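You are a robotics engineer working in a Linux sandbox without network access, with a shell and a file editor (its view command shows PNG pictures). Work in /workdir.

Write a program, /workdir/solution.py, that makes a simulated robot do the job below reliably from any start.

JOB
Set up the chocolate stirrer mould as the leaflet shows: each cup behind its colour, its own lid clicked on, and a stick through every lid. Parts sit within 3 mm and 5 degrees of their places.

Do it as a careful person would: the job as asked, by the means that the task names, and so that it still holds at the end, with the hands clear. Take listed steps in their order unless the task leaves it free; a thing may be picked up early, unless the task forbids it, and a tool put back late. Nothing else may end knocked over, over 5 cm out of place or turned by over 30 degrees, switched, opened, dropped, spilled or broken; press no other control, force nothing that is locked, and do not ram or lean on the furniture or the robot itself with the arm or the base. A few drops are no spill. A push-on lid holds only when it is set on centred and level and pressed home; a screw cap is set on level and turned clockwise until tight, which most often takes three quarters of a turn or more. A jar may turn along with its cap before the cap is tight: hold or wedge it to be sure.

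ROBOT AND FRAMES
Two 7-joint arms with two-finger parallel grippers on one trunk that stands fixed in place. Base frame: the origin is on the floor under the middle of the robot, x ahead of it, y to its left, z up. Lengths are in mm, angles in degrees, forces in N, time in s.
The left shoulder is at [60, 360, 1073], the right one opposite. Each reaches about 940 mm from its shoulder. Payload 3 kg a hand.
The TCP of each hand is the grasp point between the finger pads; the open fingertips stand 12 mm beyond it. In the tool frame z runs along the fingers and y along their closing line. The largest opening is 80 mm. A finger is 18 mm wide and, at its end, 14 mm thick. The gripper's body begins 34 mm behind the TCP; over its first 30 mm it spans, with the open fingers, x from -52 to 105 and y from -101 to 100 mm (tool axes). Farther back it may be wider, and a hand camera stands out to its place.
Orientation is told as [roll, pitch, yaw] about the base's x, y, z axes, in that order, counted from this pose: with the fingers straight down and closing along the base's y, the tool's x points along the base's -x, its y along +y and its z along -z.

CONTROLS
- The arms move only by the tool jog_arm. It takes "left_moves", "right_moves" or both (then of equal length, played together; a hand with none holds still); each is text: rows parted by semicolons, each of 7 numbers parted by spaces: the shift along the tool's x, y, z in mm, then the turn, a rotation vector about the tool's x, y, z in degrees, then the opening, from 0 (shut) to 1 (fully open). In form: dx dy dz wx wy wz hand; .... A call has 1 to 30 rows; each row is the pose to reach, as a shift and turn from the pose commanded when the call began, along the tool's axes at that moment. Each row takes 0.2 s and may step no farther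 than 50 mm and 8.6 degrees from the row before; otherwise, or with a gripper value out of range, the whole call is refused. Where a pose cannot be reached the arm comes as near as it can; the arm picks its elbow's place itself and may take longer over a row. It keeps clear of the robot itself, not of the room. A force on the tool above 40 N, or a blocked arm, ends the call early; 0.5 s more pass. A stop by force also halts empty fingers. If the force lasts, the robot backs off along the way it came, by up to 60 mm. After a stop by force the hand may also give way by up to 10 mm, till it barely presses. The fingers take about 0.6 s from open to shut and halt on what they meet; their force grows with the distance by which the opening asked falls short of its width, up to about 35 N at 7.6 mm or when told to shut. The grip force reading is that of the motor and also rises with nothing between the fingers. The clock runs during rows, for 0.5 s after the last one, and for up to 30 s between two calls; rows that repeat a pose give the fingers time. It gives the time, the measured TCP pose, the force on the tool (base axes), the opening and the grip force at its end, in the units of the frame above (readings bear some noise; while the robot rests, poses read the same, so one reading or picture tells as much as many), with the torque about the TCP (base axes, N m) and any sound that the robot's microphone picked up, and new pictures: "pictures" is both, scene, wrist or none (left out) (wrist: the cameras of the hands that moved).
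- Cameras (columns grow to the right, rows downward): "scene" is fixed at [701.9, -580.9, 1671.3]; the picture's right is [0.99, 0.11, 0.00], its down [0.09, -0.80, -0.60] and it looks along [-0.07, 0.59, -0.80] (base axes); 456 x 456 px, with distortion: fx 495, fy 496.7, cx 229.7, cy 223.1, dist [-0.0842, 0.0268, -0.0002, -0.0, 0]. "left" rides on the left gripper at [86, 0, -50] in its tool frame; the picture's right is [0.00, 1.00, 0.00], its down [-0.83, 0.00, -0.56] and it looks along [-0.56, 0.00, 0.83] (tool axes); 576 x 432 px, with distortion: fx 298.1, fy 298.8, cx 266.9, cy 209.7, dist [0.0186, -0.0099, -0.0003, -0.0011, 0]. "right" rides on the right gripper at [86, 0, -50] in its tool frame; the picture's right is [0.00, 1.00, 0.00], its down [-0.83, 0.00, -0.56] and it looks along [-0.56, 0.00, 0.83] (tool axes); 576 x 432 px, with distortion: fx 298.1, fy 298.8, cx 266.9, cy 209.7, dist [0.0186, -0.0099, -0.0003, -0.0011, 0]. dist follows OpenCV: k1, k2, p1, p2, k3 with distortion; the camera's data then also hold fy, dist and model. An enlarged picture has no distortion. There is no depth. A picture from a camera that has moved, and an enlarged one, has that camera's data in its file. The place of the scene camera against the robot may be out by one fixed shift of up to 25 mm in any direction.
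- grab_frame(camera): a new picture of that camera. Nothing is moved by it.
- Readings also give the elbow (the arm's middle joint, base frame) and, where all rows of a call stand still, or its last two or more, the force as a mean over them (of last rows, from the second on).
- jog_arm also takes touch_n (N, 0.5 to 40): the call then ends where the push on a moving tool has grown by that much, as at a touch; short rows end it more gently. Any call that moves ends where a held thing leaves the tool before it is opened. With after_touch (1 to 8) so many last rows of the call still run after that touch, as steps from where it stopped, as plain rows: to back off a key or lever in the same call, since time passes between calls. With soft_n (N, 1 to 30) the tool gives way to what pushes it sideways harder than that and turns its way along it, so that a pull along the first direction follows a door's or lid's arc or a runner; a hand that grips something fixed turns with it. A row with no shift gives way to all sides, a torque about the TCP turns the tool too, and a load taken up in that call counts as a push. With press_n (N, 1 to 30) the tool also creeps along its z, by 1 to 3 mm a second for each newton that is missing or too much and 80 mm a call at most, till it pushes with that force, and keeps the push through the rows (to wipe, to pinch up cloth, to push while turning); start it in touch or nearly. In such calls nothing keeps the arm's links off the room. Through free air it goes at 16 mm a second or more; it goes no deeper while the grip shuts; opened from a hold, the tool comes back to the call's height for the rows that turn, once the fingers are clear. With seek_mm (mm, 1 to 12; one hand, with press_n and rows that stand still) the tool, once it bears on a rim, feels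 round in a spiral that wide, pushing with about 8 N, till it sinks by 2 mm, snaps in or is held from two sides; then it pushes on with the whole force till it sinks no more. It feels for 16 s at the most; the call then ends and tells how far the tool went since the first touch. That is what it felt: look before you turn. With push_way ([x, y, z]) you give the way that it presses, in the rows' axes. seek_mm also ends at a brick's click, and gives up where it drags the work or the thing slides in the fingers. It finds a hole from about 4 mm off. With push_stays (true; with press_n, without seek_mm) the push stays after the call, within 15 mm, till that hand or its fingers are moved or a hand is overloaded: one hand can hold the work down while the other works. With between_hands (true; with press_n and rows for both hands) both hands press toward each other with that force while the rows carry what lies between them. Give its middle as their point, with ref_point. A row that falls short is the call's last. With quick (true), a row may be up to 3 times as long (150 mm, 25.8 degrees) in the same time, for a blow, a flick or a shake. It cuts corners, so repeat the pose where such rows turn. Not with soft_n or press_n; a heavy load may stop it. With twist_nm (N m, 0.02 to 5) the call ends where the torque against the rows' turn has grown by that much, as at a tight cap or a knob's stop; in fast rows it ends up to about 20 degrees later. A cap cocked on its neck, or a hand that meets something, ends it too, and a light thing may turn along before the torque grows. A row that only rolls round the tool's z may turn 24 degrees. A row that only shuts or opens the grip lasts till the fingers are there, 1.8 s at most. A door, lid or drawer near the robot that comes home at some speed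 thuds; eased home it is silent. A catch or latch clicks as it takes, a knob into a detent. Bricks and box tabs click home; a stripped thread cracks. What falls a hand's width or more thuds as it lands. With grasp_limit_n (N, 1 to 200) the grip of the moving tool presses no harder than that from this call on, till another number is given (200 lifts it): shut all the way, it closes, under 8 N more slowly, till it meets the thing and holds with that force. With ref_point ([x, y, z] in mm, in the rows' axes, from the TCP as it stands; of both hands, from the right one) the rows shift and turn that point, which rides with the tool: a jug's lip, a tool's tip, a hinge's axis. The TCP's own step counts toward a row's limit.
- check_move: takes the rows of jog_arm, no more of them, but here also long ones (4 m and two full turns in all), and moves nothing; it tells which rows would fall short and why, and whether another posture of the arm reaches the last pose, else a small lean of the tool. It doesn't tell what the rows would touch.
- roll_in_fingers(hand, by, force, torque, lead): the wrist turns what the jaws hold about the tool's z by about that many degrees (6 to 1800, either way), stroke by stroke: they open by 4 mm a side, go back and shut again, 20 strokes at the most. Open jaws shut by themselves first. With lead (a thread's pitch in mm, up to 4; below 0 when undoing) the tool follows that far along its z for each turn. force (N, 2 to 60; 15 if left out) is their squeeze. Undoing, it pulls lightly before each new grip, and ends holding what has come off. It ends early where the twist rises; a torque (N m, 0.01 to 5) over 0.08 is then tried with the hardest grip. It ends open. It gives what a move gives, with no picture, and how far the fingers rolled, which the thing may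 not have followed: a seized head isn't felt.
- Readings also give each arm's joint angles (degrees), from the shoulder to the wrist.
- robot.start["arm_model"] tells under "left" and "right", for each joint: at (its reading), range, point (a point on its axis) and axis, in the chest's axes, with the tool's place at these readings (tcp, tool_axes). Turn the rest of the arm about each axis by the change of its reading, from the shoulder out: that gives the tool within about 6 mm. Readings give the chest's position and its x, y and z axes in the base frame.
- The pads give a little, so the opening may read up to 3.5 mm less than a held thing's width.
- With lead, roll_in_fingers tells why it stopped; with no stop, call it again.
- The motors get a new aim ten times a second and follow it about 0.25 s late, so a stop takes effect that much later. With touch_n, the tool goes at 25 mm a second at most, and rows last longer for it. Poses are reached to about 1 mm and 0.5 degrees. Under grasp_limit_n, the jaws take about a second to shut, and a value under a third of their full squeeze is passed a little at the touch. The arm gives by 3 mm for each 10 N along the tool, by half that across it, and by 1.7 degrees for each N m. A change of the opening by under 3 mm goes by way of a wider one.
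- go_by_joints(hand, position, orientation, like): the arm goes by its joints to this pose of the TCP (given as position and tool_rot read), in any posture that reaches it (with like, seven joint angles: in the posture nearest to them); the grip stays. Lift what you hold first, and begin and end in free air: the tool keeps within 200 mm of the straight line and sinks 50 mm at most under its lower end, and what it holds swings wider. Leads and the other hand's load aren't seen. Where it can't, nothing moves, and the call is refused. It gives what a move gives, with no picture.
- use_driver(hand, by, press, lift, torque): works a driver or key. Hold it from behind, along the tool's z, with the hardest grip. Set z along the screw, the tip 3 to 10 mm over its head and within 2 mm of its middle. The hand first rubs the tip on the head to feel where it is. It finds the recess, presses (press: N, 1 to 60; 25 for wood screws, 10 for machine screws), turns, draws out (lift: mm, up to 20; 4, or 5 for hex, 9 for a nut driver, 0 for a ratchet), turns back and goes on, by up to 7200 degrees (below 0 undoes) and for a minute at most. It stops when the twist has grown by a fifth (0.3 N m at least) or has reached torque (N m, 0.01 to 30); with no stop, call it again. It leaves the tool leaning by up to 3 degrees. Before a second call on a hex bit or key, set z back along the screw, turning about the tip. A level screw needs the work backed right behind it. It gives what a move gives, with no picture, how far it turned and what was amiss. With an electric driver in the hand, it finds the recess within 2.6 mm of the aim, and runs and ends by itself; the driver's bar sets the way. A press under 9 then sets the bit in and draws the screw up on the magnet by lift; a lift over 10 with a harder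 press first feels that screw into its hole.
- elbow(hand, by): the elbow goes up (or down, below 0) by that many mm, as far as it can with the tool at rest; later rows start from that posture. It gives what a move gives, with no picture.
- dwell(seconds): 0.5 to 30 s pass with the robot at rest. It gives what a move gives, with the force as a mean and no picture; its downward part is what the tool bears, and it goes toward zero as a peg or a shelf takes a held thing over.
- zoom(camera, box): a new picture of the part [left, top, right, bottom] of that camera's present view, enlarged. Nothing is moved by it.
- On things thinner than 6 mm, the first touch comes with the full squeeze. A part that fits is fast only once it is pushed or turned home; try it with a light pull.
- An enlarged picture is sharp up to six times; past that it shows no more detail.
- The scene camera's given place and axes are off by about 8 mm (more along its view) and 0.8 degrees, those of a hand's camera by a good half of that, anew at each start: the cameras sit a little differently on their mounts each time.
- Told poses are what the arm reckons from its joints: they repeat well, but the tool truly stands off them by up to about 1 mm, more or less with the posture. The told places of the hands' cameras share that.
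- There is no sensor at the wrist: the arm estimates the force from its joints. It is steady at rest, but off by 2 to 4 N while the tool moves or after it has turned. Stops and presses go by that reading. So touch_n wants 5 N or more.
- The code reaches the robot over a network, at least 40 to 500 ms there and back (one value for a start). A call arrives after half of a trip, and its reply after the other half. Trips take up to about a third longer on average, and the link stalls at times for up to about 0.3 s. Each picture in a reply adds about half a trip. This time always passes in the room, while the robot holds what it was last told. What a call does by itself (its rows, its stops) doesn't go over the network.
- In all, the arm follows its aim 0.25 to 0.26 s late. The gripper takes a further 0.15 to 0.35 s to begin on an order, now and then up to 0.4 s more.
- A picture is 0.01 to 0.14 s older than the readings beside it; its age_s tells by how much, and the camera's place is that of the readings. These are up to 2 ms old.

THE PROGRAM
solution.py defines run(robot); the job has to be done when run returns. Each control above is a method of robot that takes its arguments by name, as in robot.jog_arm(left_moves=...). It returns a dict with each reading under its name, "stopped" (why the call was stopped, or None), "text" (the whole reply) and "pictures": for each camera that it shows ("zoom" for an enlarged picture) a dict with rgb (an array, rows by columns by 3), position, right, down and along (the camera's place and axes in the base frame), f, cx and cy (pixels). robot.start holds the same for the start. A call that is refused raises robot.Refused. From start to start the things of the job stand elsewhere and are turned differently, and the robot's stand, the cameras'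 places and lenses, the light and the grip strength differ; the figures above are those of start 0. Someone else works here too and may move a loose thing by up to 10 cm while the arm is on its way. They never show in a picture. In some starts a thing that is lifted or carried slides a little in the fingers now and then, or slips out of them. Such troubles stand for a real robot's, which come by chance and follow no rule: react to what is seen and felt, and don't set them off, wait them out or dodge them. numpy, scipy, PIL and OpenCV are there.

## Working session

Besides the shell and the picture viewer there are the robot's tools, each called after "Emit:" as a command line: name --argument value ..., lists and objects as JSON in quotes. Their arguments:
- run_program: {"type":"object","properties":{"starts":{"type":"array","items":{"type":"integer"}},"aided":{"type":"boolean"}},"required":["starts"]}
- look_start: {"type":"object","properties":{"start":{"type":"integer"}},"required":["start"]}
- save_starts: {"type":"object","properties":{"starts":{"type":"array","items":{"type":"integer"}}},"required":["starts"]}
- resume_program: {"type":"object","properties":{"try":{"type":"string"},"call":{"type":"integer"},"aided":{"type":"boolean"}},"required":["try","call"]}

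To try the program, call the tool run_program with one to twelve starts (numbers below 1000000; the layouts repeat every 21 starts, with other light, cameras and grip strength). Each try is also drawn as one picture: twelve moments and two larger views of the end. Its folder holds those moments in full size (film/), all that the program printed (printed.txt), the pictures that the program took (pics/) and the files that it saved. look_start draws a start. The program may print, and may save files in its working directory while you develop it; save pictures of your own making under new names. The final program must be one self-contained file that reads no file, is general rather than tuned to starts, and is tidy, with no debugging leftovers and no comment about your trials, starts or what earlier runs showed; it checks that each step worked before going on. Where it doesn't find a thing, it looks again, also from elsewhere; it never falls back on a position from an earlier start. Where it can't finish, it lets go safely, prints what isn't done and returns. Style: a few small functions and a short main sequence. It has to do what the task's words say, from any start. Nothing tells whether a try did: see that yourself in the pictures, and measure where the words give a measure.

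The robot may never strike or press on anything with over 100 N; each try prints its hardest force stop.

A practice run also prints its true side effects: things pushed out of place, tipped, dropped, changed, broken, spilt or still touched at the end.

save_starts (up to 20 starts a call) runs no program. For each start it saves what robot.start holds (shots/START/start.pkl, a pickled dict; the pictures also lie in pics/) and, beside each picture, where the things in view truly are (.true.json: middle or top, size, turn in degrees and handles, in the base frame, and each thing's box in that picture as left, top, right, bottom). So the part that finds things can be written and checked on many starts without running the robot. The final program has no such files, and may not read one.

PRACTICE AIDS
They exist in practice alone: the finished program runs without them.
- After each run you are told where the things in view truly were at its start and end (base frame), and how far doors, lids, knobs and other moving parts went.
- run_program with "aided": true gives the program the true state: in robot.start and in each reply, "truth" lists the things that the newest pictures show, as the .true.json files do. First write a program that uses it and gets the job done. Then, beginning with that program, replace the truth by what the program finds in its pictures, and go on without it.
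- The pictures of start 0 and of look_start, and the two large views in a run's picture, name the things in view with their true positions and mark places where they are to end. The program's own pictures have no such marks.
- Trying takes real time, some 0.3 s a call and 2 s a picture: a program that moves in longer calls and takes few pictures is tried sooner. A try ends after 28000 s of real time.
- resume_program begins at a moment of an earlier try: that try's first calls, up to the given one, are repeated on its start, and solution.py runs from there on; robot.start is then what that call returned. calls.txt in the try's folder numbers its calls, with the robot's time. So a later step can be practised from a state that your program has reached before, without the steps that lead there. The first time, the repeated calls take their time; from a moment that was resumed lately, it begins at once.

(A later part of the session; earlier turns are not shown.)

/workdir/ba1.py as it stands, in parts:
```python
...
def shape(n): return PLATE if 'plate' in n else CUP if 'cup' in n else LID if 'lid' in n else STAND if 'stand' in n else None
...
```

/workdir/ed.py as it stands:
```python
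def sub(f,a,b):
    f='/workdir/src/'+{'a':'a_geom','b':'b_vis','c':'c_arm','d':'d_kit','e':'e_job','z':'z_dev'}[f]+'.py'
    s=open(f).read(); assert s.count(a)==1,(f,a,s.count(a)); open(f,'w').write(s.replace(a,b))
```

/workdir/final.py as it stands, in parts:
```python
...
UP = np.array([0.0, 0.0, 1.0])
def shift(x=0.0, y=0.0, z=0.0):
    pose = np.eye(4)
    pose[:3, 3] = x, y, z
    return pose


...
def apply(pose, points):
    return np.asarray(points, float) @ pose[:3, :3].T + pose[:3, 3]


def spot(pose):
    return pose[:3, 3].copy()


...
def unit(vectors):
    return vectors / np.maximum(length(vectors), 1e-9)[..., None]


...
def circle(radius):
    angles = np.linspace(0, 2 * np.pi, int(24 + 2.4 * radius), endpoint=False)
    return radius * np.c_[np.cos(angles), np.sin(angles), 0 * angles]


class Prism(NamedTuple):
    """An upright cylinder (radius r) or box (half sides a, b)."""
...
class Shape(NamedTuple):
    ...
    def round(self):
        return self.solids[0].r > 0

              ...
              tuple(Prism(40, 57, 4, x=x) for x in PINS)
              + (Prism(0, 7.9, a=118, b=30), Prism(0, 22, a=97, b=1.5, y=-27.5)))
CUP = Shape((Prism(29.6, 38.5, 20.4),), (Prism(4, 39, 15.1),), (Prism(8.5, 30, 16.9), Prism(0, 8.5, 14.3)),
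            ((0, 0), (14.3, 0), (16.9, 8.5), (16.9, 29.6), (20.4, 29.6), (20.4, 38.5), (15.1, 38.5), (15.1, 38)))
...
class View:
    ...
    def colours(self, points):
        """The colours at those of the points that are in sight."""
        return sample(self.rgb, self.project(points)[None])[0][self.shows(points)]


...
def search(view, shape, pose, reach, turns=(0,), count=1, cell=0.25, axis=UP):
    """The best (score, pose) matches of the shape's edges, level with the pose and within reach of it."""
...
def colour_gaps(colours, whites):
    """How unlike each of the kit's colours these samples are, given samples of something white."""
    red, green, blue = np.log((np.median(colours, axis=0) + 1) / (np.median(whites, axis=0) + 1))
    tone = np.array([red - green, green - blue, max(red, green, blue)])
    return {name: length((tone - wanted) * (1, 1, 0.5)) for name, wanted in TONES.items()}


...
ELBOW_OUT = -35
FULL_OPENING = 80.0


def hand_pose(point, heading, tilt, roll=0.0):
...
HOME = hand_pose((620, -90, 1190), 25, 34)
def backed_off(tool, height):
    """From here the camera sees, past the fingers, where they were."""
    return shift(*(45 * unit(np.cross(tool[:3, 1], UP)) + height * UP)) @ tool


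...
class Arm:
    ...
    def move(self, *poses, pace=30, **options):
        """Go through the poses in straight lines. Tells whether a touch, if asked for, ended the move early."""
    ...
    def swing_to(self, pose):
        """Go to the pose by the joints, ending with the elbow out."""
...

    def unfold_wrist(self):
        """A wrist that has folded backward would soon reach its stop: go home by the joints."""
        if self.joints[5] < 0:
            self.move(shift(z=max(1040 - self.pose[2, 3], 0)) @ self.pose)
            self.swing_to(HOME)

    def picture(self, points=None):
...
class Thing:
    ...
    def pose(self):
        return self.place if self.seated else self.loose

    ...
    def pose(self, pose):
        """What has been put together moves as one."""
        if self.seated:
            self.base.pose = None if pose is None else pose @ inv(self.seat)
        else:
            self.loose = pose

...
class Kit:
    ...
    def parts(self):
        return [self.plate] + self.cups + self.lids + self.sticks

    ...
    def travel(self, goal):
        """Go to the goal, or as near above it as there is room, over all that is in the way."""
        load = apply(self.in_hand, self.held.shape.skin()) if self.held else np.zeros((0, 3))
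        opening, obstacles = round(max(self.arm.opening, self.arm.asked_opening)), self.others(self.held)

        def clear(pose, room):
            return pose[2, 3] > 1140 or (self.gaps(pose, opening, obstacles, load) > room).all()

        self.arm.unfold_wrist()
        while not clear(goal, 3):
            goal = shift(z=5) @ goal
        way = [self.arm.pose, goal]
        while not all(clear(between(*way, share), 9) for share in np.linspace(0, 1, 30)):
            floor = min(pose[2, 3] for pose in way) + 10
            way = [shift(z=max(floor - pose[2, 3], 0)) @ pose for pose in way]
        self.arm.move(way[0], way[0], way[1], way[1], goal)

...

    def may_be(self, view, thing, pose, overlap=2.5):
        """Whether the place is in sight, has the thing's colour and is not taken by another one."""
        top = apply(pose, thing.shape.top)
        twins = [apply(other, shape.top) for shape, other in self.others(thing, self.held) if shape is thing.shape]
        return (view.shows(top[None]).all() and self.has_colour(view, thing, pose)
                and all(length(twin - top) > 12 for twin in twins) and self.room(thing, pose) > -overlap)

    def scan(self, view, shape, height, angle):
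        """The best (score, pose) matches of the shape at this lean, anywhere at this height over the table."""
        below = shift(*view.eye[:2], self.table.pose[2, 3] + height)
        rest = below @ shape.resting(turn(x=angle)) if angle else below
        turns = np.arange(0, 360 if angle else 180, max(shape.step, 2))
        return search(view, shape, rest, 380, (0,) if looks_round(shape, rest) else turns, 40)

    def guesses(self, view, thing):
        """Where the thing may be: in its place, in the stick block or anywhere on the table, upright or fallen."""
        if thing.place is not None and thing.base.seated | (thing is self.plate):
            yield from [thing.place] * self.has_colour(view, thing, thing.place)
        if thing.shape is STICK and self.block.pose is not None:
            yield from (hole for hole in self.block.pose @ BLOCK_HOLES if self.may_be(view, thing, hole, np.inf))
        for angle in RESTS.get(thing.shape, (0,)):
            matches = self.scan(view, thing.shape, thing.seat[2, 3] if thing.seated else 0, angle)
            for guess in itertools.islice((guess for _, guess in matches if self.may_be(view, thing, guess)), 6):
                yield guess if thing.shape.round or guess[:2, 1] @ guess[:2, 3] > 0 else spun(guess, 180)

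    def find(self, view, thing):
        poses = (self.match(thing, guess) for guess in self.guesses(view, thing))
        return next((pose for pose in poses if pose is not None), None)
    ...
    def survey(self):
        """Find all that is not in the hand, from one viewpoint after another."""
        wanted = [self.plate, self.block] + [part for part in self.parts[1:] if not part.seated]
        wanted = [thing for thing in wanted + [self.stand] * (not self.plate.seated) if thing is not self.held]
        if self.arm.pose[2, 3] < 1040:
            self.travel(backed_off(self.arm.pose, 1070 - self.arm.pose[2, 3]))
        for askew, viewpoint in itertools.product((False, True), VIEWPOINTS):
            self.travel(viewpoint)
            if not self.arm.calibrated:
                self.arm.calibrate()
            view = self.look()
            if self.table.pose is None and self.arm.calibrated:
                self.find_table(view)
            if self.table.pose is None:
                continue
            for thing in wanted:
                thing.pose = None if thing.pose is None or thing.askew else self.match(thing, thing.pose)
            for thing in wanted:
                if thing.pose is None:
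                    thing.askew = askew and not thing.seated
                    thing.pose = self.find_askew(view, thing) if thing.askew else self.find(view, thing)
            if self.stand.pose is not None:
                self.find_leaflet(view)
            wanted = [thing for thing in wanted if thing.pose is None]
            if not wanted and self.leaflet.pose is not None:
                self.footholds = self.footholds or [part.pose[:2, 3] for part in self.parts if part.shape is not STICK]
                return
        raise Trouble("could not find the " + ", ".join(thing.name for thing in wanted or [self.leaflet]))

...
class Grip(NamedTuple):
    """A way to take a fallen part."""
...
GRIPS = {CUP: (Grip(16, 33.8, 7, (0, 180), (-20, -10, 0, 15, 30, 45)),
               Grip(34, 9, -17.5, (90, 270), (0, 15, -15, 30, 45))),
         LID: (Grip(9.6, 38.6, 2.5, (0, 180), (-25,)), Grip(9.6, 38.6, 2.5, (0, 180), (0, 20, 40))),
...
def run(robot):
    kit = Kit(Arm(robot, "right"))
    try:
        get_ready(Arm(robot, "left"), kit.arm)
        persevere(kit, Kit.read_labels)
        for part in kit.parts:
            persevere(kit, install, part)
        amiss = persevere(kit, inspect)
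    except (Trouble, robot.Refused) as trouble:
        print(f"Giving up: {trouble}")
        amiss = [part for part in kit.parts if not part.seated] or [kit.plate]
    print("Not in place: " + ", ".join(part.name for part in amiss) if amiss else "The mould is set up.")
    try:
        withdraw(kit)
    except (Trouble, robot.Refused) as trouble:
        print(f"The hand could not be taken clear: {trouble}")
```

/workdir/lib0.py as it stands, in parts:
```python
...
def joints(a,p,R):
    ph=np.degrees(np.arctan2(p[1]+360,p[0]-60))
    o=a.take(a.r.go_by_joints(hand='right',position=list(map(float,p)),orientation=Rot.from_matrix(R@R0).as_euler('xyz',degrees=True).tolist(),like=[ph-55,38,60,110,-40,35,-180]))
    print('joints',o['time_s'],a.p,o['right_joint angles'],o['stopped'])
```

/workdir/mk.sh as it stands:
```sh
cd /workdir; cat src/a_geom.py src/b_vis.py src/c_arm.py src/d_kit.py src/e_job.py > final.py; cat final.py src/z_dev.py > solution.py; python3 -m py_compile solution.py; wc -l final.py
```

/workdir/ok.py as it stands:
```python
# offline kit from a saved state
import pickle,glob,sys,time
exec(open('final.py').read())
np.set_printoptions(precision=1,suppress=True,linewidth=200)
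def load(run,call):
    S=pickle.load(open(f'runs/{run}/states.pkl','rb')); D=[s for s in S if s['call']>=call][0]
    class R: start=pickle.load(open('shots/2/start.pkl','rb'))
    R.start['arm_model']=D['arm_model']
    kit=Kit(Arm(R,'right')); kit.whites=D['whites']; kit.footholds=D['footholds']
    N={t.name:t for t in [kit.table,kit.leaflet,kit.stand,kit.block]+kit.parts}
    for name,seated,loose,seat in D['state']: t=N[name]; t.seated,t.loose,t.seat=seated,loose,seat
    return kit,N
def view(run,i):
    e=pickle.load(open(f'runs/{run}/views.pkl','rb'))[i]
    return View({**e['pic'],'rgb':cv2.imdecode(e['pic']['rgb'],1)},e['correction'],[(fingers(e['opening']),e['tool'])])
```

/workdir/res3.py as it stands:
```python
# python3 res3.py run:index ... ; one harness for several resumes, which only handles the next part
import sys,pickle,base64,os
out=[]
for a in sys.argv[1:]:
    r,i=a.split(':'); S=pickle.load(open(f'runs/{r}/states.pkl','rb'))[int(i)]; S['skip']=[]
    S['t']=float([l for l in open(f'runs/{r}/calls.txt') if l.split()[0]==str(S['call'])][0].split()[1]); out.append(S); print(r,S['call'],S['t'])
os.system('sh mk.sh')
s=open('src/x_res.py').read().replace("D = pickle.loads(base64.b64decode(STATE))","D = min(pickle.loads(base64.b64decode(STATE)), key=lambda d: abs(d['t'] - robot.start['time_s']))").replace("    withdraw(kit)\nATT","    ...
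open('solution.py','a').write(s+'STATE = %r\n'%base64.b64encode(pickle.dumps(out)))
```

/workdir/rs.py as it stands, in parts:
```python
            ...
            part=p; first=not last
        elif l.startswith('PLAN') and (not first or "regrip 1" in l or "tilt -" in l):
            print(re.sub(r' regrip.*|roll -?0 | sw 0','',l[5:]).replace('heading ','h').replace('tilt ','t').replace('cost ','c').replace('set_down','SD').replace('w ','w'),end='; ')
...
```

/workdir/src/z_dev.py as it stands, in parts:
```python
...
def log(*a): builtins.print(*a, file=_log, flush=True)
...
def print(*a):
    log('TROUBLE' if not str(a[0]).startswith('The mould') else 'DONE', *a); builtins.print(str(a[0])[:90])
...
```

```bash
cd /workdir && python3 - <<'E'
from ed import sub
sub('a', "(Prism(0, 7.9, a=118, b=30),", "(Prism(-8, 7.9, a=118, b=30),")
sub('d', '''            matches = self.scan(view, thing.shape, thing.seat[2, 3] if thing.seated else 0, angle)
            for guess in itertools.islice((guess for _, guess in matches if self.may_be(view, thing, guess)), 6):
                yield guess if''', '''            matches = self.scan(view, thing.shape, thing.seat[2, 3] if thing.seated else 0, angle)
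            likely = (guess for _, guess in matches if self.may_be(view, thing, guess, 5.5 if angle else 2.5))
            for guess in itertools.islice(likely, 8):
                if 0 < angle < 180:
                    _, guess = search(view, thing.shape, guess, 15, np.arange(0, 360, thing.shape.step))[0]
                yield guess if''')
sub('d', "def may_be(self, view, thing, pose, overlap=2.5):", "def may_be(self, view, thing, pose, overlap):")
sub('e', "Grip(34, 9, -17.5,", "Grip(34, 9, -18.2,")
sub('c', '''    def unfold_wrist(self):
        """A wrist that has folded backward would soon reach its stop: go home by the joints."""
        if self.joints[5] < 0:
            self.move(shift(z=max(1040 - self.pose[2, 3], 0)) @ self.pose)
            self.swing_to(HOME)
''', '''    def raised(self):
        """The tool lifted well over the kit, and drawn in so as to stay within reach."""
        rise = max(CLEAR_HEIGHT - self.pose[2, 3], 0)
        return shift(*rise * (UP + 0.3 * unit(self.shoulder - spot(self.pose)))) @ self.pose

    def unknot(self):
        """A wrist folded backward or an elbow stretched straight would soon be at its stop: go home by the joints."""
        if self.joints[5] < 0 or self.joints[3] < 30:
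            self.move(self.raised())
            self.swing_to(HOME)
''')
sub('c', "FULL_OPENING = 80.0\n", "FULL_OPENING = 80.0\nCLEAR_HEIGHT = 1050\n")
sub('d', "self.arm.unfold_wrist()", "self.arm.unknot()")
sub('d', '''        if self.arm.pose[2, 3] < 1040:
            self.travel(backed_off(self.arm.pose, 1070 - self.arm.pose[2, 3]))
''', '''        self.travel(self.arm.raised())
''')
E
python3 - <<'E'
import glob,re,numpy as np
R=[]
for f in glob.glob('runs/0[123][0-9]_*/log.txt'):
    if int(f[5:8])<16: continue
    Q=[eval(m[1])[3] for l in open(f) if (m:=re.search(r' q (\[.*?\])',l))]
    if Q: R.append((min(Q),f[5:16]))
print(sorted(R)[:8])
E
python3 res3.py 039_start13:1 039_start17:5 039_start13:21
```

```text
[(33, '026_start8/'), (34, '018_start29'), (36, '024_start0/'), (39, '024_start5/'), (40, '016_start18'), (40, '026_start7/'), (41, '016_start8/'), (41, '017_start13')]
1270 final.py
039_start13 76 107.6
039_start17 281 370.4
039_start13 769 922.3
```

Emit:
resume_program --try "039_start13" --call 76 --aided true

```text
start 13: the program ran to its end; ended at 282 s after 128 calls; force stops 0; side effects: none; picture: runs/046_start13/film.png
truly, at the start (base frame, mm): mould stand middle [762.0, -33.0, 878.0], turned -49.0 degrees; four-hole plate middle [692.0, -103.0, 855.0], turned -45.0 degrees; brown mould cup middle [602.0, -120.0, 869.0], turned -42.0 degrees; wooden stirrer stick middle [554.0, 86.0, 901.0], turned -49.0 degrees; cream mould cup middle [499.0, -27.0, 869.0], turned 177.0 degrees; wooden stirrer stick middle [586.0, 50.0, 901.0], turned -49.0 degrees; orange mould cup middle [658.0, -170.0, 869.0], turned -18.0 degrees; wooden stirrer stick middle [521.0, 58.0, 901.0], turned -49.0 degrees; green mould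 cup middle [550.0, -71.0, 869.0], turned -50.0 degrees; wooden stirrer stick middle [552.0, 21.0, 901.0], turned -49.0 degrees; brown mould lid middle [810.0, -236.0, 857.0], turned -34.0 degrees; cream mould lid middle [930.0, -166.0, 857.0], turned -164.0 degrees; orange mould lid middle [719.0, -229.0, 857.0], turned -18.0 degrees; green mould lid middle [776.0, -309.0, 857.0], turned -26.0 degrees; stick block middle [553.0, 54.0, 864.0], turned -49.0 degrees; leaflet middle [843.0, 114.0, 983.0], turned -47.0 degrees
truly, at the end (base frame, mm): mould stand middle [762.0, -33.0, 878.0], turned -49.0 degrees; four-hole plate middle [763.0, -33.0, 895.0], turned -49.0 degrees; brown mould cup middle [602.0, -120.0, 869.0], turned -42.0 degrees; wooden stirrer stick middle [554.0, 86.0, 901.0], turned -49.0 degrees; cream mould cup middle [499.0, -27.0, 869.0], turned 177.0 degrees; wooden stirrer stick middle [586.0, 50.0, 901.0], turned -49.0 degrees; orange mould cup middle [658.0, -170.0, 869.0], turned -18.0 degrees; wooden stirrer stick middle [521.0, 58.0, 901.0], turned -49.0 degrees; green mould cup middle [810.0, -87.0, 889.0], turned 125.0 degrees; wooden stirrer stick middle [552.0, 21.0, 901.0], turned -49.0 degrees; brown mould lid middle [810.0, -236.0, 857.0], turned -34.0 degrees; cream mould lid middle [930.0, -166.0, 857.0], turned -164.0 degrees; orange mould lid middle [719.0, -229.0, 857.0], turned -18.0 degrees; green mould lid middle [776.0, -309.0, 857.0], turned -26.0 degrees; stick block middle [553.0, 54.0, 864.0], turned -49.0 degrees; leaflet middle [843.0, 114.0, 983.0], turned -47.0 degrees
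```

Emit:
resume_program --try "039_start17" --call 281 --aided true

```text
start 17: the program ran to its end; ended at 482 s after 95 calls; force stops 0; side effects: sm cup1 is still touched; picture: runs/047_start17/film.png
truly, at the start (base frame, mm): mould stand middle [773.0, 48.0, 878.0], turned -43.0 degrees; four-hole plate middle [675.0, 4.0, 855.0], turned -47.0 degrees; brown mould cup middle [600.0, -23.0, 869.0], turned -49.0 degrees; wooden stirrer stick middle [600.0, 222.0, 901.0], turned -49.0 degrees; cream mould cup middle [510.0, 83.0, 869.0], turned -71.0 degrees; wooden stirrer stick middle [632.0, 186.0, 901.0], turned -49.0 degrees; orange mould cup middle [647.0, -95.0, 869.0], turned -49.0 degrees; wooden stirrer stick middle [567.0, 193.0, 901.0], turned -49.0 degrees; green mould cup middle [546.0, 26.0, 869.0], turned -41.0 degrees; wooden stirrer stick middle [599.0, 157.0, 901.0], turned -49.0 degrees; brown mould lid middle [804.0, -160.0, 857.0], turned 130.0 degrees; cream mould lid middle [878.0, -104.0, 857.0], turned -162.0 degrees; orange mould lid middle [691.0, -167.0, 857.0], turned -126.0 degrees; green mould lid middle [758.0, -212.0, 857.0], turned -50.0 degrees; stick block middle [600.0, 189.0, 864.0], turned -49.0 degrees; leaflet middle [871.0, 164.0, 983.0], turned -45.0 degrees
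truly, at the end (base frame, mm): mould stand middle [773.0, 48.0, 878.0], turned -43.0 degrees; four-hole plate middle [774.0, 48.0, 895.0], turned -42.0 degrees; brown mould cup middle [600.0, -23.0, 869.0], turned -49.0 degrees; wooden stirrer stick middle [600.0, 222.0, 901.0], turned -48.0 degrees; cream mould cup middle [652.0, -97.0, 876.0], turned 35.0 degrees; wooden stirrer stick middle [632.0, 186.0, 901.0], turned -48.0 degrees; orange mould cup middle [792.0, 32.0, 889.0], turned -90.0 degrees; wooden stirrer stick middle [567.0, 193.0, 901.0], turned -48.0 degrees; green mould cup middle [827.0, -1.0, 889.0], turned -163.0 degrees; wooden stirrer stick middle [599.0, 157.0, 901.0], turned -48.0 degrees; brown mould lid middle [804.0, -160.0, 857.0], turned 130.0 degrees; cream mould lid middle [878.0, -104.0, 857.0], turned -162.0 degrees; orange mould lid middle [691.0, -167.0, 857.0], turned -126.0 degrees; green mould lid middle [758.0, -212.0, 857.0], turned -50.0 degrees; stick block middle [600.0, 189.0, 864.0], turned -48.0 degrees; leaflet middle [871.0, 164.0, 983.0], turned -45.0 degrees
truly, parts that move: under counter fridge door turns from 0 (shut) to 112 (open) degrees: 0 at the start, 0 to 0 on the way, 0 at the end
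                                                                                                                           ~^^^^^^^^
KeyError: 'tilt'
```

Emit:
resume_program --try "039_start13" --call 769 --aided true

```text
start 13: the program ran to its end; ended at 1054 s after 102 calls; force stops 0; side effects: none; picture: runs/048_start13/film.png
truly, at the start (base frame, mm): mould stand middle [762.0, -33.0, 878.0], turned -49.0 degrees; four-hole plate middle [692.0, -103.0, 855.0], turned -45.0 degrees; brown mould cup middle [602.0, -120.0, 869.0], turned -42.0 degrees; wooden stirrer stick middle [554.0, 86.0, 901.0], turned -49.0 degrees; cream mould cup middle [499.0, -27.0, 869.0], turned 177.0 degrees; wooden stirrer stick middle [586.0, 50.0, 901.0], turned -49.0 degrees; orange mould cup middle [658.0, -170.0, 869.0], turned -18.0 degrees; wooden stirrer stick middle [521.0, 58.0, 901.0], turned -49.0 degrees; green mould cup middle [550.0, -71.0, 869.0], turned -50.0 degrees; wooden stirrer stick middle [552.0, 21.0, 901.0], turned -49.0 degrees; brown mould lid middle [810.0, -236.0, 857.0], turned -34.0 degrees; cream mould lid middle [930.0, -166.0, 857.0], turned -164.0 degrees; orange mould lid middle [719.0, -229.0, 857.0], turned -18.0 degrees; green mould lid middle [776.0, -309.0, 857.0], turned -26.0 degrees; stick block middle [553.0, 54.0, 864.0], turned -49.0 degrees; leaflet middle [843.0, 114.0, 983.0], turned -47.0 degrees
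truly, at the end (base frame, mm): mould stand middle [762.0, -33.0, 878.0], turned -49.0 degrees; four-hole plate middle [762.0, -33.0, 895.0], turned -49.0 degrees; brown mould cup middle [601.0, -121.0, 869.0], turned -42.0 degrees; wooden stirrer stick middle [554.0, 86.0, 901.0], turned -49.0 degrees; cream mould cup middle [488.0, -13.0, 869.0], turned 168.0 degrees; wooden stirrer stick middle [586.0, 50.0, 901.0], turned -49.0 degrees; orange mould cup middle [730.0, -107.0, 869.0], turned 161.0 degrees; wooden stirrer stick middle [521.0, 58.0, 901.0], turned -49.0 degrees; green mould cup middle [810.0, -87.0, 889.0], turned -48.0 degrees; wooden stirrer stick middle [552.0, 21.0, 901.0], turned -49.0 degrees; brown mould lid middle [810.0, -236.0, 857.0], turned -34.0 degrees; cream mould lid middle [930.0, -166.0, 857.0], turned -164.0 degrees; orange mould lid middle [719.0, -229.0, 857.0], turned -18.0 degrees; green mould lid middle [776.0, -309.0, 857.0], turned -26.0 degrees; stick block middle [553.0, 54.0, 864.0], turned -49.0 degrees; leaflet middle [843.0, 114.0, 983.0], turned -47.0 degrees
```

```bash
cd /workdir && python3 rs.py '04[6-8]*' | sed 's/SD none; //g' | cut -c1-700; tail -qn1 runs/04[6-8]*/log.txt
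```

```text
== runs/046_start13
green cup: pick c-45 h20 t0 w33.8; @762 -142 869 0 81 pick c-70 h54 t45 w33.8; SD c19 h-18 t-24 w40.4; @554 -68 869 0 0 pick c1 h30 t20 w40.4; 
== runs/047_start17
cream cup: pick c1 h41 t15 w9; @681 -87 869 0 81 pick c-55 h-67 t30 w33.8; SD c5 h18 t-27 w40.4; 109 Traceback 
== runs/048_start13
green cup: pick c-35 h-102 t30 w33.8; SD c4 h-4 t-27 w40.4; @700 -159 869 0 0 pick c1 h18 t17 w40.4; 
cpu 39.757243522
cpu 27.205514899
cpu 24.647160785
```

```bash
cd /workdir && python3 - <<'E'
from ed import sub
sub('z', "        for t in o.get('truth', []):\n", "        for t in [t for t in o.get('truth', []) if 'tilt' in t]:\n")
E
sed -i "s/elif l.startswith('PLAN') and (/elif l.startswith('PLAN') and 'set_down none' not in l and (/" rs.py; mkdir -p old/src5; cp src/* old/src5/; sh mk.sh; awk 'length>120' final.py; cat src/y_drop.py >> solution.py; echo "DROPS = (PLATE, CUP)" >> solution.py; sed -i 's/^    for part in kit.parts:\n        if part is not kit.plate and/XX/' solution.py; python3 - <<'E'
s=open('/workdir/solution.py').read()
s=s.replace("    for part in kit.parts:\n        if part is not kit.plate and not part.base.seated: continue","    for part in kit.parts[:5]:\n        if part is not kit.plate and not part.base.seated: continue")
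open('/workdir/solution.py','w').write(s)
E
```

```text
1270 final.py
```

Emit:
run_program --starts '[5,6,7,8,10,11,12,19]' --aided true

```text
start 5: the program ran to its end; ended at 2227 s after 1127 calls; force stops 0; side effects: none; picture: runs/049_start5/film.png
truly, at the start (base frame, mm): mould stand middle [766.0, -21.0, 878.0], turned -43.0 degrees; four-hole plate middle [689.0, -78.0, 855.0], turned 141.0 degrees; brown mould cup middle [606.0, -107.0, 869.0], turned -49.0 degrees; wooden stirrer stick middle [607.0, 140.0, 901.0], turned -44.0 degrees; cream mould cup middle [567.0, 43.0, 869.0], turned 140.0 degrees; wooden stirrer stick middle [642.0, 107.0, 901.0], turned -44.0 degrees; orange mould cup middle [650.0, -180.0, 869.0], turned -44.0 degrees; wooden stirrer stick middle [577.0, 109.0, 901.0], turned -44.0 degrees; green mould cup middle [502.0, 20.0, 869.0], turned -55.0 degrees; wooden stirrer stick middle [611.0, 75.0, 901.0], turned -44.0 degrees; brown mould lid middle [842.0, -225.0, 857.0], turned -43.0 degrees; cream mould lid middle [901.0, -132.0, 857.0], turned -45.0 degrees; orange mould lid middle [719.0, -230.0, 857.0], turned 129.0 degrees; green mould lid middle [775.0, -301.0, 857.0], turned -84.0 degrees; stick block middle [609.0, 108.0, 864.0], turned -44.0 degrees; leaflet middle [871.0, 93.0, 983.0], turned -45.0 degrees
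truly, at the end (base frame, mm): mould stand middle [766.0, -21.0, 878.0], turned -43.0 degrees; four-hole plate middle [766.0, -21.0, 895.0], turned 137.0 degrees; brown mould cup middle [749.0, -5.0, 889.0], turned -83.0 degrees; wooden stirrer stick middle [607.0, 140.0, 901.0], turned -44.0 degrees; cream mould cup middle [591.0, -32.0, 869.0], turned -56.0 degrees; wooden stirrer stick middle [642.0, 107.0, 901.0], turned -44.0 degrees; orange mould cup middle [784.0, -38.0, 889.0], turned -18.0 degrees; wooden stirrer stick middle [577.0, 109.0, 901.0], turned -44.0 degrees; green mould cup middle [819.0, -70.0, 889.0], turned -133.0 degrees; wooden stirrer stick middle [611.0, 75.0, 901.0], turned -44.0 degrees; brown mould lid middle [842.0, -225.0, 857.0], turned -43.0 degrees; cream mould lid middle [901.0, -132.0, 857.0], turned -45.0 degrees; orange mould lid middle [719.0, -230.0, 857.0], turned 129.0 degrees; green mould lid middle [775.0, -301.0, 857.0], turned -84.0 degrees; stick block middle [609.0, 108.0, 864.0], turned -44.0 degrees; leaflet middle [871.0, 93.0, 983.0], turned -45.0 degrees

start 6: the program ran to its end; ended at 719 s after 550 calls; force stops 0; side effects: none; picture: runs/049_start6/film.png
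truly, at the start (base frame, mm): mould stand middle [681.0, -16.0, 878.0], turned -40.0 degrees; four-hole plate middle [639.0, -99.0, 855.0], turned -44.0 degrees; brown mould cup middle [523.0, -139.0, 869.0], turned -42.0 degrees; wooden stirrer stick middle [512.0, 110.0, 901.0], turned -70.0 degrees; cream mould cup middle [412.0, 41.0, 869.0], turned -45.0 degrees; wooden stirrer stick middle [528.0, 65.0, 901.0], turned -70.0 degrees; orange mould cup middle [576.0, -177.0, 869.0], turned -39.0 degrees; wooden stirrer stick middle [470.0, 95.0, 901.0], turned -70.0 degrees; green mould cup middle [482.0, -91.0, 869.0], turned -53.0 degrees; wooden stirrer stick middle [487.0, 50.0, 901.0], turned -70.0 degrees; brown mould lid middle [763.0, -232.0, 857.0], turned -55.0 degrees; cream mould lid middle [832.0, -142.0, 857.0], turned -13.0 degrees; orange mould lid middle [653.0, -234.0, 857.0], turned 44.0 degrees; green mould lid middle [695.0, -282.0, 857.0], turned -46.0 degrees; leaflet middle [792.0, 94.0, 983.0], turned -45.0 degrees; stick block middle [499.0, 80.0, 864.0], turned -70.0 degrees
truly, at the end (base frame, mm): mould stand middle [681.0, -16.0, 878.0], turned -40.0 degrees; four-hole plate middle [680.0, -16.0, 895.0], turned -40.0 degrees; brown mould cup middle [625.0, 31.0, 889.0], turned -49.0 degrees; wooden stirrer stick middle [512.0, 110.0, 901.0], turned -70.0 degrees; cream mould cup middle [662.0, 0.0, 889.0], turned -10.0 degrees; wooden stirrer stick middle [528.0, 65.0, 901.0], turned -70.0 degrees; orange mould cup middle [699.0, -32.0, 889.0], turned -65.0 degrees; wooden stirrer stick middle [470.0, 95.0, 901.0], turned -70.0 degrees; green mould cup middle [735.0, -63.0, 889.0], turned -119.0 degrees; wooden stirrer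 stick middle [486.0, 47.0, 901.0], turned -82.0 degrees; brown mould lid middle [763.0, -232.0, 857.0], turned -55.0 degrees; cream mould lid middle [832.0, -142.0, 857.0], turned -13.0 degrees; orange mould lid middle [653.0, -234.0, 857.0], turned 44.0 degrees; green mould lid middle [695.0, -282.0, 857.0], turned -46.0 degrees; leaflet middle [792.0, 94.0, 983.0], turned -45.0 degrees; stick block middle [499.0, 80.0, 864.0], turned -70.0 degrees

start 7: the program ran to its end; ended at 1688 s after 790 calls; force stops 0; side effects: none; picture: runs/049_start7/film.png
truly, at the start (base frame, mm): mould stand middle [753.0, -5.0, 878.0], turned -47.0 degrees; four-hole plate middle [666.0, -46.0, 855.0], turned -43.0 degrees; brown mould cup middle [583.0, -77.0, 869.0], turned -44.0 degrees; wooden stirrer stick middle [601.0, 171.0, 901.0], turned -61.0 degrees; cream mould cup middle [467.0, 34.0, 869.0], turned -107.0 degrees; wooden stirrer stick middle [624.0, 129.0, 901.0], turned -61.0 degrees; orange mould cup middle [640.0, -126.0, 869.0], turned -48.0 degrees; wooden stirrer stick middle [562.0, 149.0, 901.0], turned -61.0 degrees; green mould cup middle [523.0, -18.0, 869.0], turned -29.0 degrees; wooden stirrer stick middle [586.0, 107.0, 901.0], turned -61.0 degrees; brown mould lid middle [793.0, -180.0, 857.0], turned -51.0 degrees; cream mould lid middle [899.0, -123.0, 857.0], turned -38.0 degrees; orange mould lid middle [686.0, -174.0, 857.0], turned -49.0 degrees; green mould lid middle [745.0, -272.0, 857.0], turned 168.0 degrees; leaflet middle [816.0, 148.0, 983.0], turned -46.0 degrees; stick block middle [593.0, 139.0, 864.0], turned -61.0 degrees
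truly, at the end (base frame, mm): mould stand middle [753.0, -5.0, 878.0], turned -47.0 degrees; four-hole plate middle [666.0, -46.0, 855.0], turned -43.0 degrees; brown mould cup middle [583.0, -77.0, 869.0], turned -44.0 degrees; wooden stirrer stick middle [601.0, 171.0, 901.0], turned -61.0 degrees; cream mould cup middle [467.0, 34.0, 869.0], turned -107.0 degrees; wooden stirrer stick middle [624.0, 129.0, 901.0], turned -61.0 degrees; orange mould cup middle [640.0, -126.0, 869.0], turned -48.0 degrees; wooden stirrer stick middle [562.0, 149.0, 901.0], turned -61.0 degrees; green mould cup middle [523.0, -18.0, 869.0], turned -29.0 degrees; wooden stirrer stick middle [586.0, 107.0, 901.0], turned -61.0 degrees; brown mould lid middle [793.0, -180.0, 857.0], turned -51.0 degrees; cream mould lid middle [899.0, -123.0, 857.0], turned -38.0 degrees; orange mould lid middle [686.0, -174.0, 857.0], turned -49.0 degrees; green mould lid middle [745.0, -272.0, 857.0], turned 168.0 degrees; stick block middle [593.0, 139.0, 864.0], turned -61.0 degrees
^^
  File "solution.py", line 1229, in persevere
    raise Trouble("a step failed again and again")
<run_path>.Trouble: a step failed again and again

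start 8: the program did not end by itself; ended at 168 s after 113 calls; force stops 0; side effects: none; picture: runs/049_start8/film.png
truly, at the start (base frame, mm): mould stand middle [763.0, 17.0, 878.0], turned -48.0 degrees; four-hole plate middle [688.0, -19.0, 855.0], turned -45.0 degrees; brown mould cup middle [609.0, -41.0, 869.0], turned 140.0 degrees; wooden stirrer stick middle [586.0, 196.0, 901.0], turned -42.0 degrees; cream mould cup middle [521.0, 112.0, 869.0], turned -42.0 degrees; wooden stirrer stick middle [622.0, 164.0, 901.0], turned -42.0 degrees; orange mould cup middle [662.0, -117.0, 869.0], turned -55.0 degrees; wooden stirrer stick middle [557.0, 163.0, 901.0], turned -42.0 degrees; green mould cup middle [556.0, 4.0, 869.0], turned -172.0 degrees; wooden stirrer stick middle [593.0, 131.0, 901.0], turned -42.0 degrees; brown mould lid middle [847.0, -178.0, 857.0], turned -37.0 degrees; cream mould lid middle [912.0, -121.0, 857.0], turned -48.0 degrees; orange mould lid middle [722.0, -169.0, 857.0], turned 102.0 degrees; green mould lid middle [777.0, -228.0, 857.0], turned -109.0 degrees; stick block middle [589.0, 163.0, 864.0], turned -42.0 degrees; leaflet middle [841.0, 158.0, 983.0], turned -43.0 degrees
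truly, at the end (base frame, mm): mould stand middle [763.0, 17.0, 878.0], turned -48.0 degrees; four-hole plate middle [713.0, -29.0, 876.0], turned -48.0 degrees; brown mould cup middle [609.0, -41.0, 869.0], turned 140.0 degrees; wooden stirrer stick middle [586.0, 196.0, 901.0], turned -42.0 degrees; cream mould cup middle [521.0, 112.0, 869.0], turned -42.0 degrees; wooden stirrer stick middle [622.0, 164.0, 901.0], turned -42.0 degrees; orange mould cup middle [662.0, -117.0, 869.0], turned -55.0 degrees; wooden stirrer stick middle [557.0, 163.0, 901.0], turned -42.0 degrees; green mould cup middle [556.0, 4.0, 869.0], turned -172.0 degrees; wooden stirrer stick middle [593.0, 131.0, 901.0], turned -42.0 degrees; brown mould lid middle [847.0, -178.0, 857.0], turned -37.0 degrees; cream mould lid middle [912.0, -121.0, 857.0], turned -48.0 degrees; orange mould lid middle [722.0, -169.0, 857.0], turned 102.0 degrees; green mould lid middle [777.0, -228.0, 857.0], turned -109.0 degrees; stick block middle [589.0, 163.0, 864.0], turned -42.0 degrees; leaflet middle [841.0, 158.0, 983.0], turned -43.0 degrees

start 10: the program ran to its end; ended at 1794 s after 814 calls; force stops 0; side effects: none; picture: runs/049_start10/film.png
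truly, at the start (base frame, mm): mould stand middle [724.0, 11.0, 878.0], turned -53.0 degrees; four-hole plate middle [641.0, -58.0, 855.0], turned -44.0 degrees; brown mould cup middle [566.0, -95.0, 869.0], turned -38.0 degrees; wooden stirrer stick middle [514.0, 114.0, 901.0], turned -43.0 degrees; cream mould cup middle [436.0, 26.0, 869.0], turned -36.0 degrees; wooden stirrer stick middle [549.0, 82.0, 901.0], turned -43.0 degrees; orange mould cup middle [622.0, -143.0, 869.0], turned 10.0 degrees; wooden stirrer stick middle [484.0, 82.0, 901.0], turned -43.0 degrees; green mould cup middle [491.0, -17.0, 869.0], turned -51.0 degrees; wooden stirrer stick middle [519.0, 49.0, 901.0], turned -43.0 degrees; brown mould lid middle [797.0, -170.0, 857.0], turned -153.0 degrees; cream mould lid middle [859.0, -133.0, 857.0], turned -66.0 degrees; orange mould lid middle [670.0, -199.0, 857.0], turned -158.0 degrees; green mould lid middle [750.0, -252.0, 857.0], turned -61.0 degrees; stick block middle [517.0, 82.0, 864.0], turned -43.0 degrees; leaflet middle [836.0, 128.0, 983.0], turned -45.0 degrees
truly, at the end (base frame, mm): mould stand middle [724.0, 11.0, 878.0], turned -53.0 degrees; four-hole plate middle [641.0, -58.0, 855.0], turned -44.0 degrees; brown mould cup middle [566.0, -95.0, 869.0], turned -38.0 degrees; wooden stirrer stick middle [514.0, 114.0, 901.0], turned -43.0 degrees; cream mould cup middle [436.0, 26.0, 869.0], turned -36.0 degrees; wooden stirrer stick middle [549.0, 82.0, 901.0], turned -43.0 degrees; orange mould cup middle [622.0, -143.0, 869.0], turned 10.0 degrees; wooden stirrer stick middle [484.0, 82.0, 901.0], turned -43.0 degrees; green mould cup middle [491.0, -17.0, 869.0], turned -51.0 degrees; wooden stirrer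 stick middle [519.0, 49.0, 901.0], turned -43.0 degrees; brown mould lid middle [797.0, -170.0, 857.0], turned -153.0 degrees; cream mould lid middle [859.0, -133.0, 857.0], turned -66.0 degrees; orange mould lid middle [670.0, -199.0, 857.0], turned -158.0 degrees; green mould lid middle [750.0, -252.0, 857.0], turned -61.0 degrees; stick block middle [517.0, 82.0, 864.0], turned -43.0 degrees
^^
  File "solution.py", line 1229, in persevere
    raise Trouble("a step failed again and again")
<run_path>.Trouble: a step failed again and again

start 11: the program ran to its end; ended at 1280 s after 807 calls; force stops 0; side effects: none; picture: runs/049_start11/film.png
truly, at the start (base frame, mm): mould stand middle [746.0, -76.0, 878.0], turned -41.0 degrees; four-hole plate middle [653.0, -129.0, 855.0], turned -43.0 degrees; brown mould cup middle [552.0, -152.0, 869.0], turned -12.0 degrees; wooden stirrer stick middle [504.0, 58.0, 901.0], turned -21.0 degrees; cream mould cup middle [440.0, -31.0, 869.0], turned -63.0 degrees; wooden stirrer stick middle [549.0, 42.0, 901.0], turned -21.0 degrees; orange mould cup middle [602.0, -212.0, 869.0], turned 178.0 degrees; wooden stirrer stick middle [488.0, 17.0, 901.0], turned -21.0 degrees; green mould cup middle [515.0, -93.0, 869.0], turned -50.0 degrees; wooden stirrer stick middle [533.0, 0.0, 901.0], turned -21.0 degrees; brown mould lid middle [765.0, -240.0, 857.0], turned -50.0 degrees; cream mould lid middle [871.0, -220.0, 857.0], turned -42.0 degrees; orange mould lid middle [671.0, -249.0, 857.0], turned -37.0 degrees; green mould lid middle [713.0, -301.0, 857.0], turned 171.0 degrees; stick block middle [519.0, 29.0, 864.0], turned -21.0 degrees; leaflet middle [835.0, 61.0, 983.0],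 turned -46.0 degrees
truly, at the end (base frame, mm): mould stand middle [746.0, -76.0, 878.0], turned -41.0 degrees; four-hole plate middle [746.0, -77.0, 895.0], turned -41.0 degrees; brown mould cup middle [692.0, -29.0, 889.0], turned -93.0 degrees; wooden stirrer stick middle [504.0, 58.0, 901.0], turned -21.0 degrees; cream mould cup middle [728.0, -61.0, 889.0], turned -159.0 degrees; wooden stirrer stick middle [549.0, 42.0, 901.0], turned -21.0 degrees; orange mould cup middle [765.0, -92.0, 889.0], turned -90.0 degrees; wooden stirrer stick middle [488.0, 17.0, 901.0], turned -21.0 degrees; green mould cup middle [800.0, -124.0, 889.0], turned -83.0 degrees; wooden stirrer stick middle [533.0, 0.0, 901.0], turned -21.0 degrees; brown mould lid middle [765.0, -240.0, 857.0], turned -50.0 degrees; cream mould lid middle [871.0, -220.0, 857.0], turned -42.0 degrees; orange mould lid middle [671.0, -249.0, 857.0], turned -37.0 degrees; green mould lid middle [713.0, -301.0, 857.0], turned 171.0 degrees; leaflet middle [835.0, 61.0, 983.0], turned -46.0 degrees; stick block middle [519.0, 29.0, 864.0], turned -21.0 degrees

start 12: the program ran to its end; ended at 1555 s after 709 calls; force stops 0; side effects: none; picture: runs/049_start12/film.png
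truly, at the start (base frame, mm): mould stand middle [740.0, -26.0, 878.0], turned -43.0 degrees; four-hole plate middle [686.0, -86.0, 855.0], turned -43.0 degrees; brown mould cup middle [596.0, -99.0, 869.0], turned 151.0 degrees; wooden stirrer stick middle [559.0, 84.0, 901.0], turned -37.0 degrees; cream mould cup middle [488.0, -4.0, 869.0], turned -20.0 degrees; wooden stirrer stick middle [598.0, 55.0, 901.0], turned -37.0 degrees; orange mould cup middle [623.0, -163.0, 869.0], turned -34.0 degrees; wooden stirrer stick middle [533.0, 48.0, 901.0], turned -37.0 degrees; green mould cup middle [528.0, -64.0, 869.0], turned -46.0 degrees; wooden stirrer stick middle [571.0, 19.0, 901.0], turned -37.0 degrees; brown mould lid middle [820.0, -219.0, 857.0], turned 177.0 degrees; cream mould lid middle [917.0, -196.0, 857.0], turned -41.0 degrees; orange mould lid middle [713.0, -242.0, 857.0], turned -40.0 degrees; green mould lid middle [782.0, -281.0, 857.0], turned -49.0 degrees; stick block middle [565.0, 52.0, 864.0], turned -37.0 degrees; leaflet middle [878.0, 74.0, 983.0], turned -44.0 degrees
truly, at the end (base frame, mm): mould stand middle [740.0, -26.0, 878.0], turned -43.0 degrees; four-hole plate middle [692.0, -74.0, 876.0], turned -41.0 degrees; brown mould cup middle [596.0, -99.0, 869.0], turned 151.0 degrees; wooden stirrer stick middle [559.0, 84.0, 901.0], turned -37.0 degrees; cream mould cup middle [488.0, -4.0, 869.0], turned -20.0 degrees; wooden stirrer stick middle [598.0, 55.0, 901.0], turned -37.0 degrees; orange mould cup middle [623.0, -163.0, 869.0], turned -34.0 degrees; wooden stirrer stick middle [533.0, 48.0, 901.0], turned -37.0 degrees; green mould cup middle [528.0, -64.0, 869.0], turned -46.0 degrees; wooden stirrer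 stick middle [571.0, 19.0, 901.0], turned -37.0 degrees; brown mould lid middle [820.0, -219.0, 857.0], turned 177.0 degrees; cream mould lid middle [917.0, -196.0, 857.0], turned -41.0 degrees; orange mould lid middle [713.0, -242.0, 857.0], turned -40.0 degrees; green mould lid middle [782.0, -281.0, 857.0], turned -49.0 degrees; stick block middle [565.0, 52.0, 864.0], turned -37.0 degrees; leaflet middle [878.0, 74.0, 983.0], turned -44.0 degrees

start 19: the program ran to its end; ended at 764 s after 356 calls; force stops 0; side effects: none; picture: runs/049_start19/film.png
truly, at the start (base frame, mm): mould stand middle [736.0, -89.0, 878.0], turned -48.0 degrees; four-hole plate middle [699.0, -182.0, 855.0], turned -43.0 degrees; brown mould cup middle [586.0, -176.0, 869.0], turned -47.0 degrees; wooden stirrer stick middle [614.0, 67.0, 901.0], turned -45.0 degrees; cream mould cup middle [501.0, -29.0, 869.0], turned -11.0 degrees; wooden stirrer stick middle [647.0, 33.0, 901.0], turned -45.0 degrees; orange mould cup middle [633.0, -239.0, 869.0], turned -24.0 degrees; wooden stirrer stick middle [582.0, 36.0, 901.0], turned -45.0 degrees; green mould cup middle [539.0, -114.0, 869.0], turned -30.0 degrees; wooden stirrer stick middle [616.0, 2.0, 901.0], turned -45.0 degrees; brown mould lid middle [820.0, -306.0, 857.0], turned -43.0 degrees; cream mould lid middle [849.0, -225.0, 857.0], turned -72.0 degrees; orange mould lid middle [719.0, -300.0, 857.0], turned -51.0 degrees; green mould lid middle [790.0, -365.0, 857.0], turned -48.0 degrees; stick block middle [615.0, 35.0, 864.0], turned -45.0 degrees; leaflet middle [872.0, 1.0, 983.0], turned -44.0 degrees
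truly, at the end (base frame, mm): mould stand middle [736.0, -89.0, 878.0], turned -48.0 degrees; four-hole plate middle [704.0, -121.0, 874.0], turned -48.0 degrees; brown mould cup middle [586.0, -176.0, 869.0], turned -47.0 degrees; wooden stirrer stick middle [614.0, 67.0, 901.0], turned -45.0 degrees; cream mould cup middle [501.0, -29.0, 869.0], turned -11.0 degrees; wooden stirrer stick middle [647.0, 33.0, 901.0], turned -45.0 degrees; orange mould cup middle [633.0, -239.0, 869.0], turned -24.0 degrees; wooden stirrer stick middle [582.0, 36.0, 901.0], turned -45.0 degrees; green mould cup middle [539.0, -114.0, 869.0], turned -30.0 degrees; wooden stirrer stick middle [616.0, 2.0, 901.0], turned -45.0 degrees; brown mould lid middle [820.0, -306.0, 857.0], turned -43.0 degrees; cream mould lid middle [849.0, -225.0, 857.0], turned -72.0 degrees; orange mould lid middle [719.0, -300.0, 857.0], turned -51.0 degrees; green mould lid middle [790.0, -365.0, 857.0], turned -48.0 degrees; stick block middle [615.0, 35.0, 864.0], turned -45.0 degrees; leaflet middle [872.0, 1.0, 983.0], turned -44.0 degrees
```

```bash
cd /workdir && python3 rs.py '049*' | cut -c1-420
```

```text
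== runs/049_start10124:!could not find the orange cup @; 466 Traceback 
== runs/049_start11
plate: DROP; @706 -131 859 -35 8 pick c2 h55 t28 w18; 
green cup: DROP; @669 -124 869 0 0 pick c0 h21 t20 w40.4; 
orange cup: DROP; @600 -183 869 0 180 pick c-10 h10 t-20 w33.8; SD c50 h-140 t60 roll 1 w40.4; @609 -211 869 0 81 pick c-66 h42 t45 w33.8; SD c7 h4 t-24 w40.4; @628 -169 869 0 0 pick c1 h18 t20 w40.4; 
cream cup: DROP; @634 -64 869 0 81 pick c-72 h46 t45 w33.8; SD c6 h4 t-24 w40.4; @628 -177 869 0 0 pick c1 h18 t20 w40.4; 
brown cup: DROP; @647 -19 919 0 0 pick c2 h31 t21 w40.4; 
== runs/049_start12
plate: DROP; 177:!could not find the plate @692 -74 876 -41 90; 444:!GAVE UP plate @692 -74 876 -41 90; 
== runs/049_start19
plate: DROP; @704 -121 874 -48 52 pick none; 124:!there is no room to take hold of the plate @704 -121 874 -48 52; @704 -121 874 -48 52 pick none; @704 -121 874 -48 52 pick none; 285:!GAVE UP plate @704 -121 874 -48 52; 
== runs/049_start5
plate: DROP; @726 -63 876 144 10 pick c2 h55 t20 roll 11 w18; 
green cup: DROP; @737 -59 869 0 0 pick c1 h48 t20 w40.4; 
orange cup: DROP; @678 -51 869 0 81 pick c-36 h-68 t0 w33.8; SD c7 h17 t-0 w40.4; @708 -162 868 0 81 pick c-66 h21 t45 w33.8; SD c6 h17 t-24 w40.4; @663 -163 869 0 0 pick c2 h18 t20 w40.4; 
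cream cup: DROP; @604 -45 869 0 81 pick c14 h21 t20 w40.4; 
brown cup: 521:!the brown cup is not where it was expected @; 640:!could not find the brown cup @; 884:!GAVE UP brown cup @; 
== runs/049_start6
plate: DROP; @646 -77 855 -42 0 pick c1 h48 t20 w18; 
green cup: DROP; @654 -115 869 0 81 pick c-64 h51 t30 w33.8; SD c12 h5 t-27 w40.4; @665 -169 869 0 0 pick c0 h18 t20 w40.4; 
orange cup: DROP; @575 -179 869 0 0 pick c2 h18 t20 w40.4; 
cream cup: DROP; @458 -2 869 0 81 pick c-62 h92 t30 w33.8; SD c5 h5 t-27 w40.4; @636 -161 869 0 0 pick c2 h18 t20 w40.4; 
brown cup: DROP; @498 -51 869 0 81 pick c-44 h-29 t0 w33.8; SD c3 h19 t-0 w40.4; @608 -141 868 0 81 pick c-72 h19 t45 w33.8; SD c4 h-10 t-24 w40.4; @581 -118 869 0 0 pick c2 h24 t20 w40.4; 
== runs/049_start7117:!could not find the orange cup @; 442 Traceback 
== runs/049_start8
plate: DROP; 
```

```bash
cd /workdir && tail -n3 runs/049_start8/log.txt | cut -c1-150; tail -n3 runs/049_start8/printed.txt; for r in 7 10; do grep -E "match v[0-9]+ CUP" runs/049_start$r/log.txt | head -7 | sed -E 's/ +/ /g' | cut -c1-100; done; python3 - <<'E'
from ok import *
for r,c in ((7,5),(10,5)):
    run=f'049_start{r}'; kit,N=load(run,50); v=view(run,c); print(np.median(kit.whites,0),[(t.name[:7],np.round(spot(t.pose)[:2])) for t in kit.cups if t.pose is not None])
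    for sc,g in kit.scan(v,CUP,0,0)[:5]:
        col=v.colours(apply(g,circle(17.5)+CUP.top)); print('%.2f'%sc,spot(g),np.median(col,0),{k:round(float(x),2) for k,x in colour_gaps(col,kit.whites).items()})
E
python3 sv.py 049_start7 3 5 9 10
```

```text
    match v79 PLATE [ 574.8 -160.   843.6] d [-6.2  6.9 -6.7] lean 0.0 su 0.25/0.22 n2
    match v80 PLATE [ 642.7 -227.5  844.3] d [-6.6  7.8 -6. ] lean 0.0 su 0.24/0.17 n2
   #111 jog t 166.4 [619.9, -89.2, 1190.6] [0.0, 34.2, -154.9] F [0.0, -1.3, 0.6] op 0.0 q [-73, 26, 106, 118, -42, 40, -152]  
 match v9 CUP [582.4 -78.3 849.2] d [-1. -1.1 -0.2] lean 0.1 su 1.00/1.00 n2
 match v10 CUP [ 884.3 -123.5 849.5] d [ 4.5 -3. 0.1] lean 0.3 su 0.28/0.22 n2
 match v11 CUP [ 638.7 -127.8 849.1] d [ 9.6 4.7 -0.4] lean 0.7 su 0.85/0.31 n2
 match v12 CUP [ 683.7 -172.8 849.4] d [-0.5 -4.4 -0. ] lean 0.1 su 0.24/0.15 n2
 match v13 CUP [908. 41.9 864.8] d [ 0.5 -0.3 0. ] lean 80.6 su 0.21/0.21 n2
 match v14 CUP [ 684.7 -177.2 887.9] d [-1.9 -1.5 -0. ] lean 179.3 su 0.22/0.15 n2
 match v15 CUP [ 630.4 -139.3 887.9] d [ 0.2 0.3 -0. ] lean 179.3 su 0.42/0.42 n2
 match v9 CUP [564.3 -95.9 850.2] d [-1.1 -0.2 -0. ] lean 0.1 su 0.95/0.95 n2
 match v10 CUP [ 845.1 -132. 850.3] d [ 3.7 -2.7 0.1] lean 0.3 su 0.33/0.24 n2
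 match v11 CUP [ 699.6 -331.4 850.2] d [ 0.9 -0.5 0. ] lean 0.1 su 0.13/0.12 n2
 match v12 CUP [732.1 256.2 850.2] d [-1.3 -4.5 0. ] lean 0.6 su 0.15/0.14 n2
 match v13 CUP [643.1 189. 850.2] d [-0.3 0.3 -0. ] lean 0.3 su 0.20/0.20 n2
 match v14 CUP [ 620.1 -144. 849.9] d [10.3 5.7 -0.3] lean 0.2 su 0.82/0.21 n2
 match v15 CUP [ 666.6 -194. 850.2] d [-0.8 -3.6 0. ] lean 0.1 su 0.27/0.19 n2
[229.  208.2 192.3] [('brown c', array([582., -78.])), ('cream c', array([ 639., -127.])), ('green c', array([522., -20.]))]
0.98 [ 639.8 -126.5  849.4] [241.5 130.9  71.7] {'brown': 0.65, 'cream': 0.61, 'orange': 0.09, 'green': 1.1}
0.95 [522.2 -19.7 849.4] [114.4 173.6 133.3] {'brown': 0.86, 'cream': 0.56, 'orange': 1.12, 'green': 0.05}
0.93 [583.4 -77.3 849.4] [109.9  76.5  63.2] {'brown': 0.08, 'cream': 0.45, 'orange': 0.67, 'green': 0.83}
0.90 [ 684.2 -168.5  849.4] [210.8 126.7  82.6] {'brown': 0.47, 'cream': 0.43, 'orange': 0.28, 'green': 0.96}
0.79 [ 738.2 -260.9  849.4] [106.8 146.9 114. ] {'brown': 0.74, 'cream': 0.49, 'orange': 1.05, 'green': 0.13}
[198.  183.7 169.2] [('brown c', array([564., -96.])), ('cream c', array([ 620., -144.])), ('green c', array([489., -17.]))]
0.97 [ 620.6 -143.7  850.2] [209.4 115.7  58.3] {'brown': 0.7, 'cream': 0.66, 'orange': 0.03, 'green': 1.13}
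0.94 [489.8 -16.5 850.2] [ 98.  155.9 121.1] {'brown': 0.89, 'cream': 0.59, 'orange': 1.15, 'green': 0.06}
0.91 [565.4 -95.7 850.2] [93.2 65.7 54.6] {'brown': 0.07, 'cream': 0.46, 'orange': 0.68, 'green': 0.84}
0.86 [ 667.4 -190.5  850.2] [182.7 111.8  69.6] {'brown': 0.49, 'cream': 0.45, 'orange': 0.25, 'green': 0.97}
0.74 [ 741.8 -238.5  850.2] [ 85.9 132.8 100.7] {'brown': 0.83, 'cream': 0.58, 'orange': 1.13, 'green': 0.04}
```

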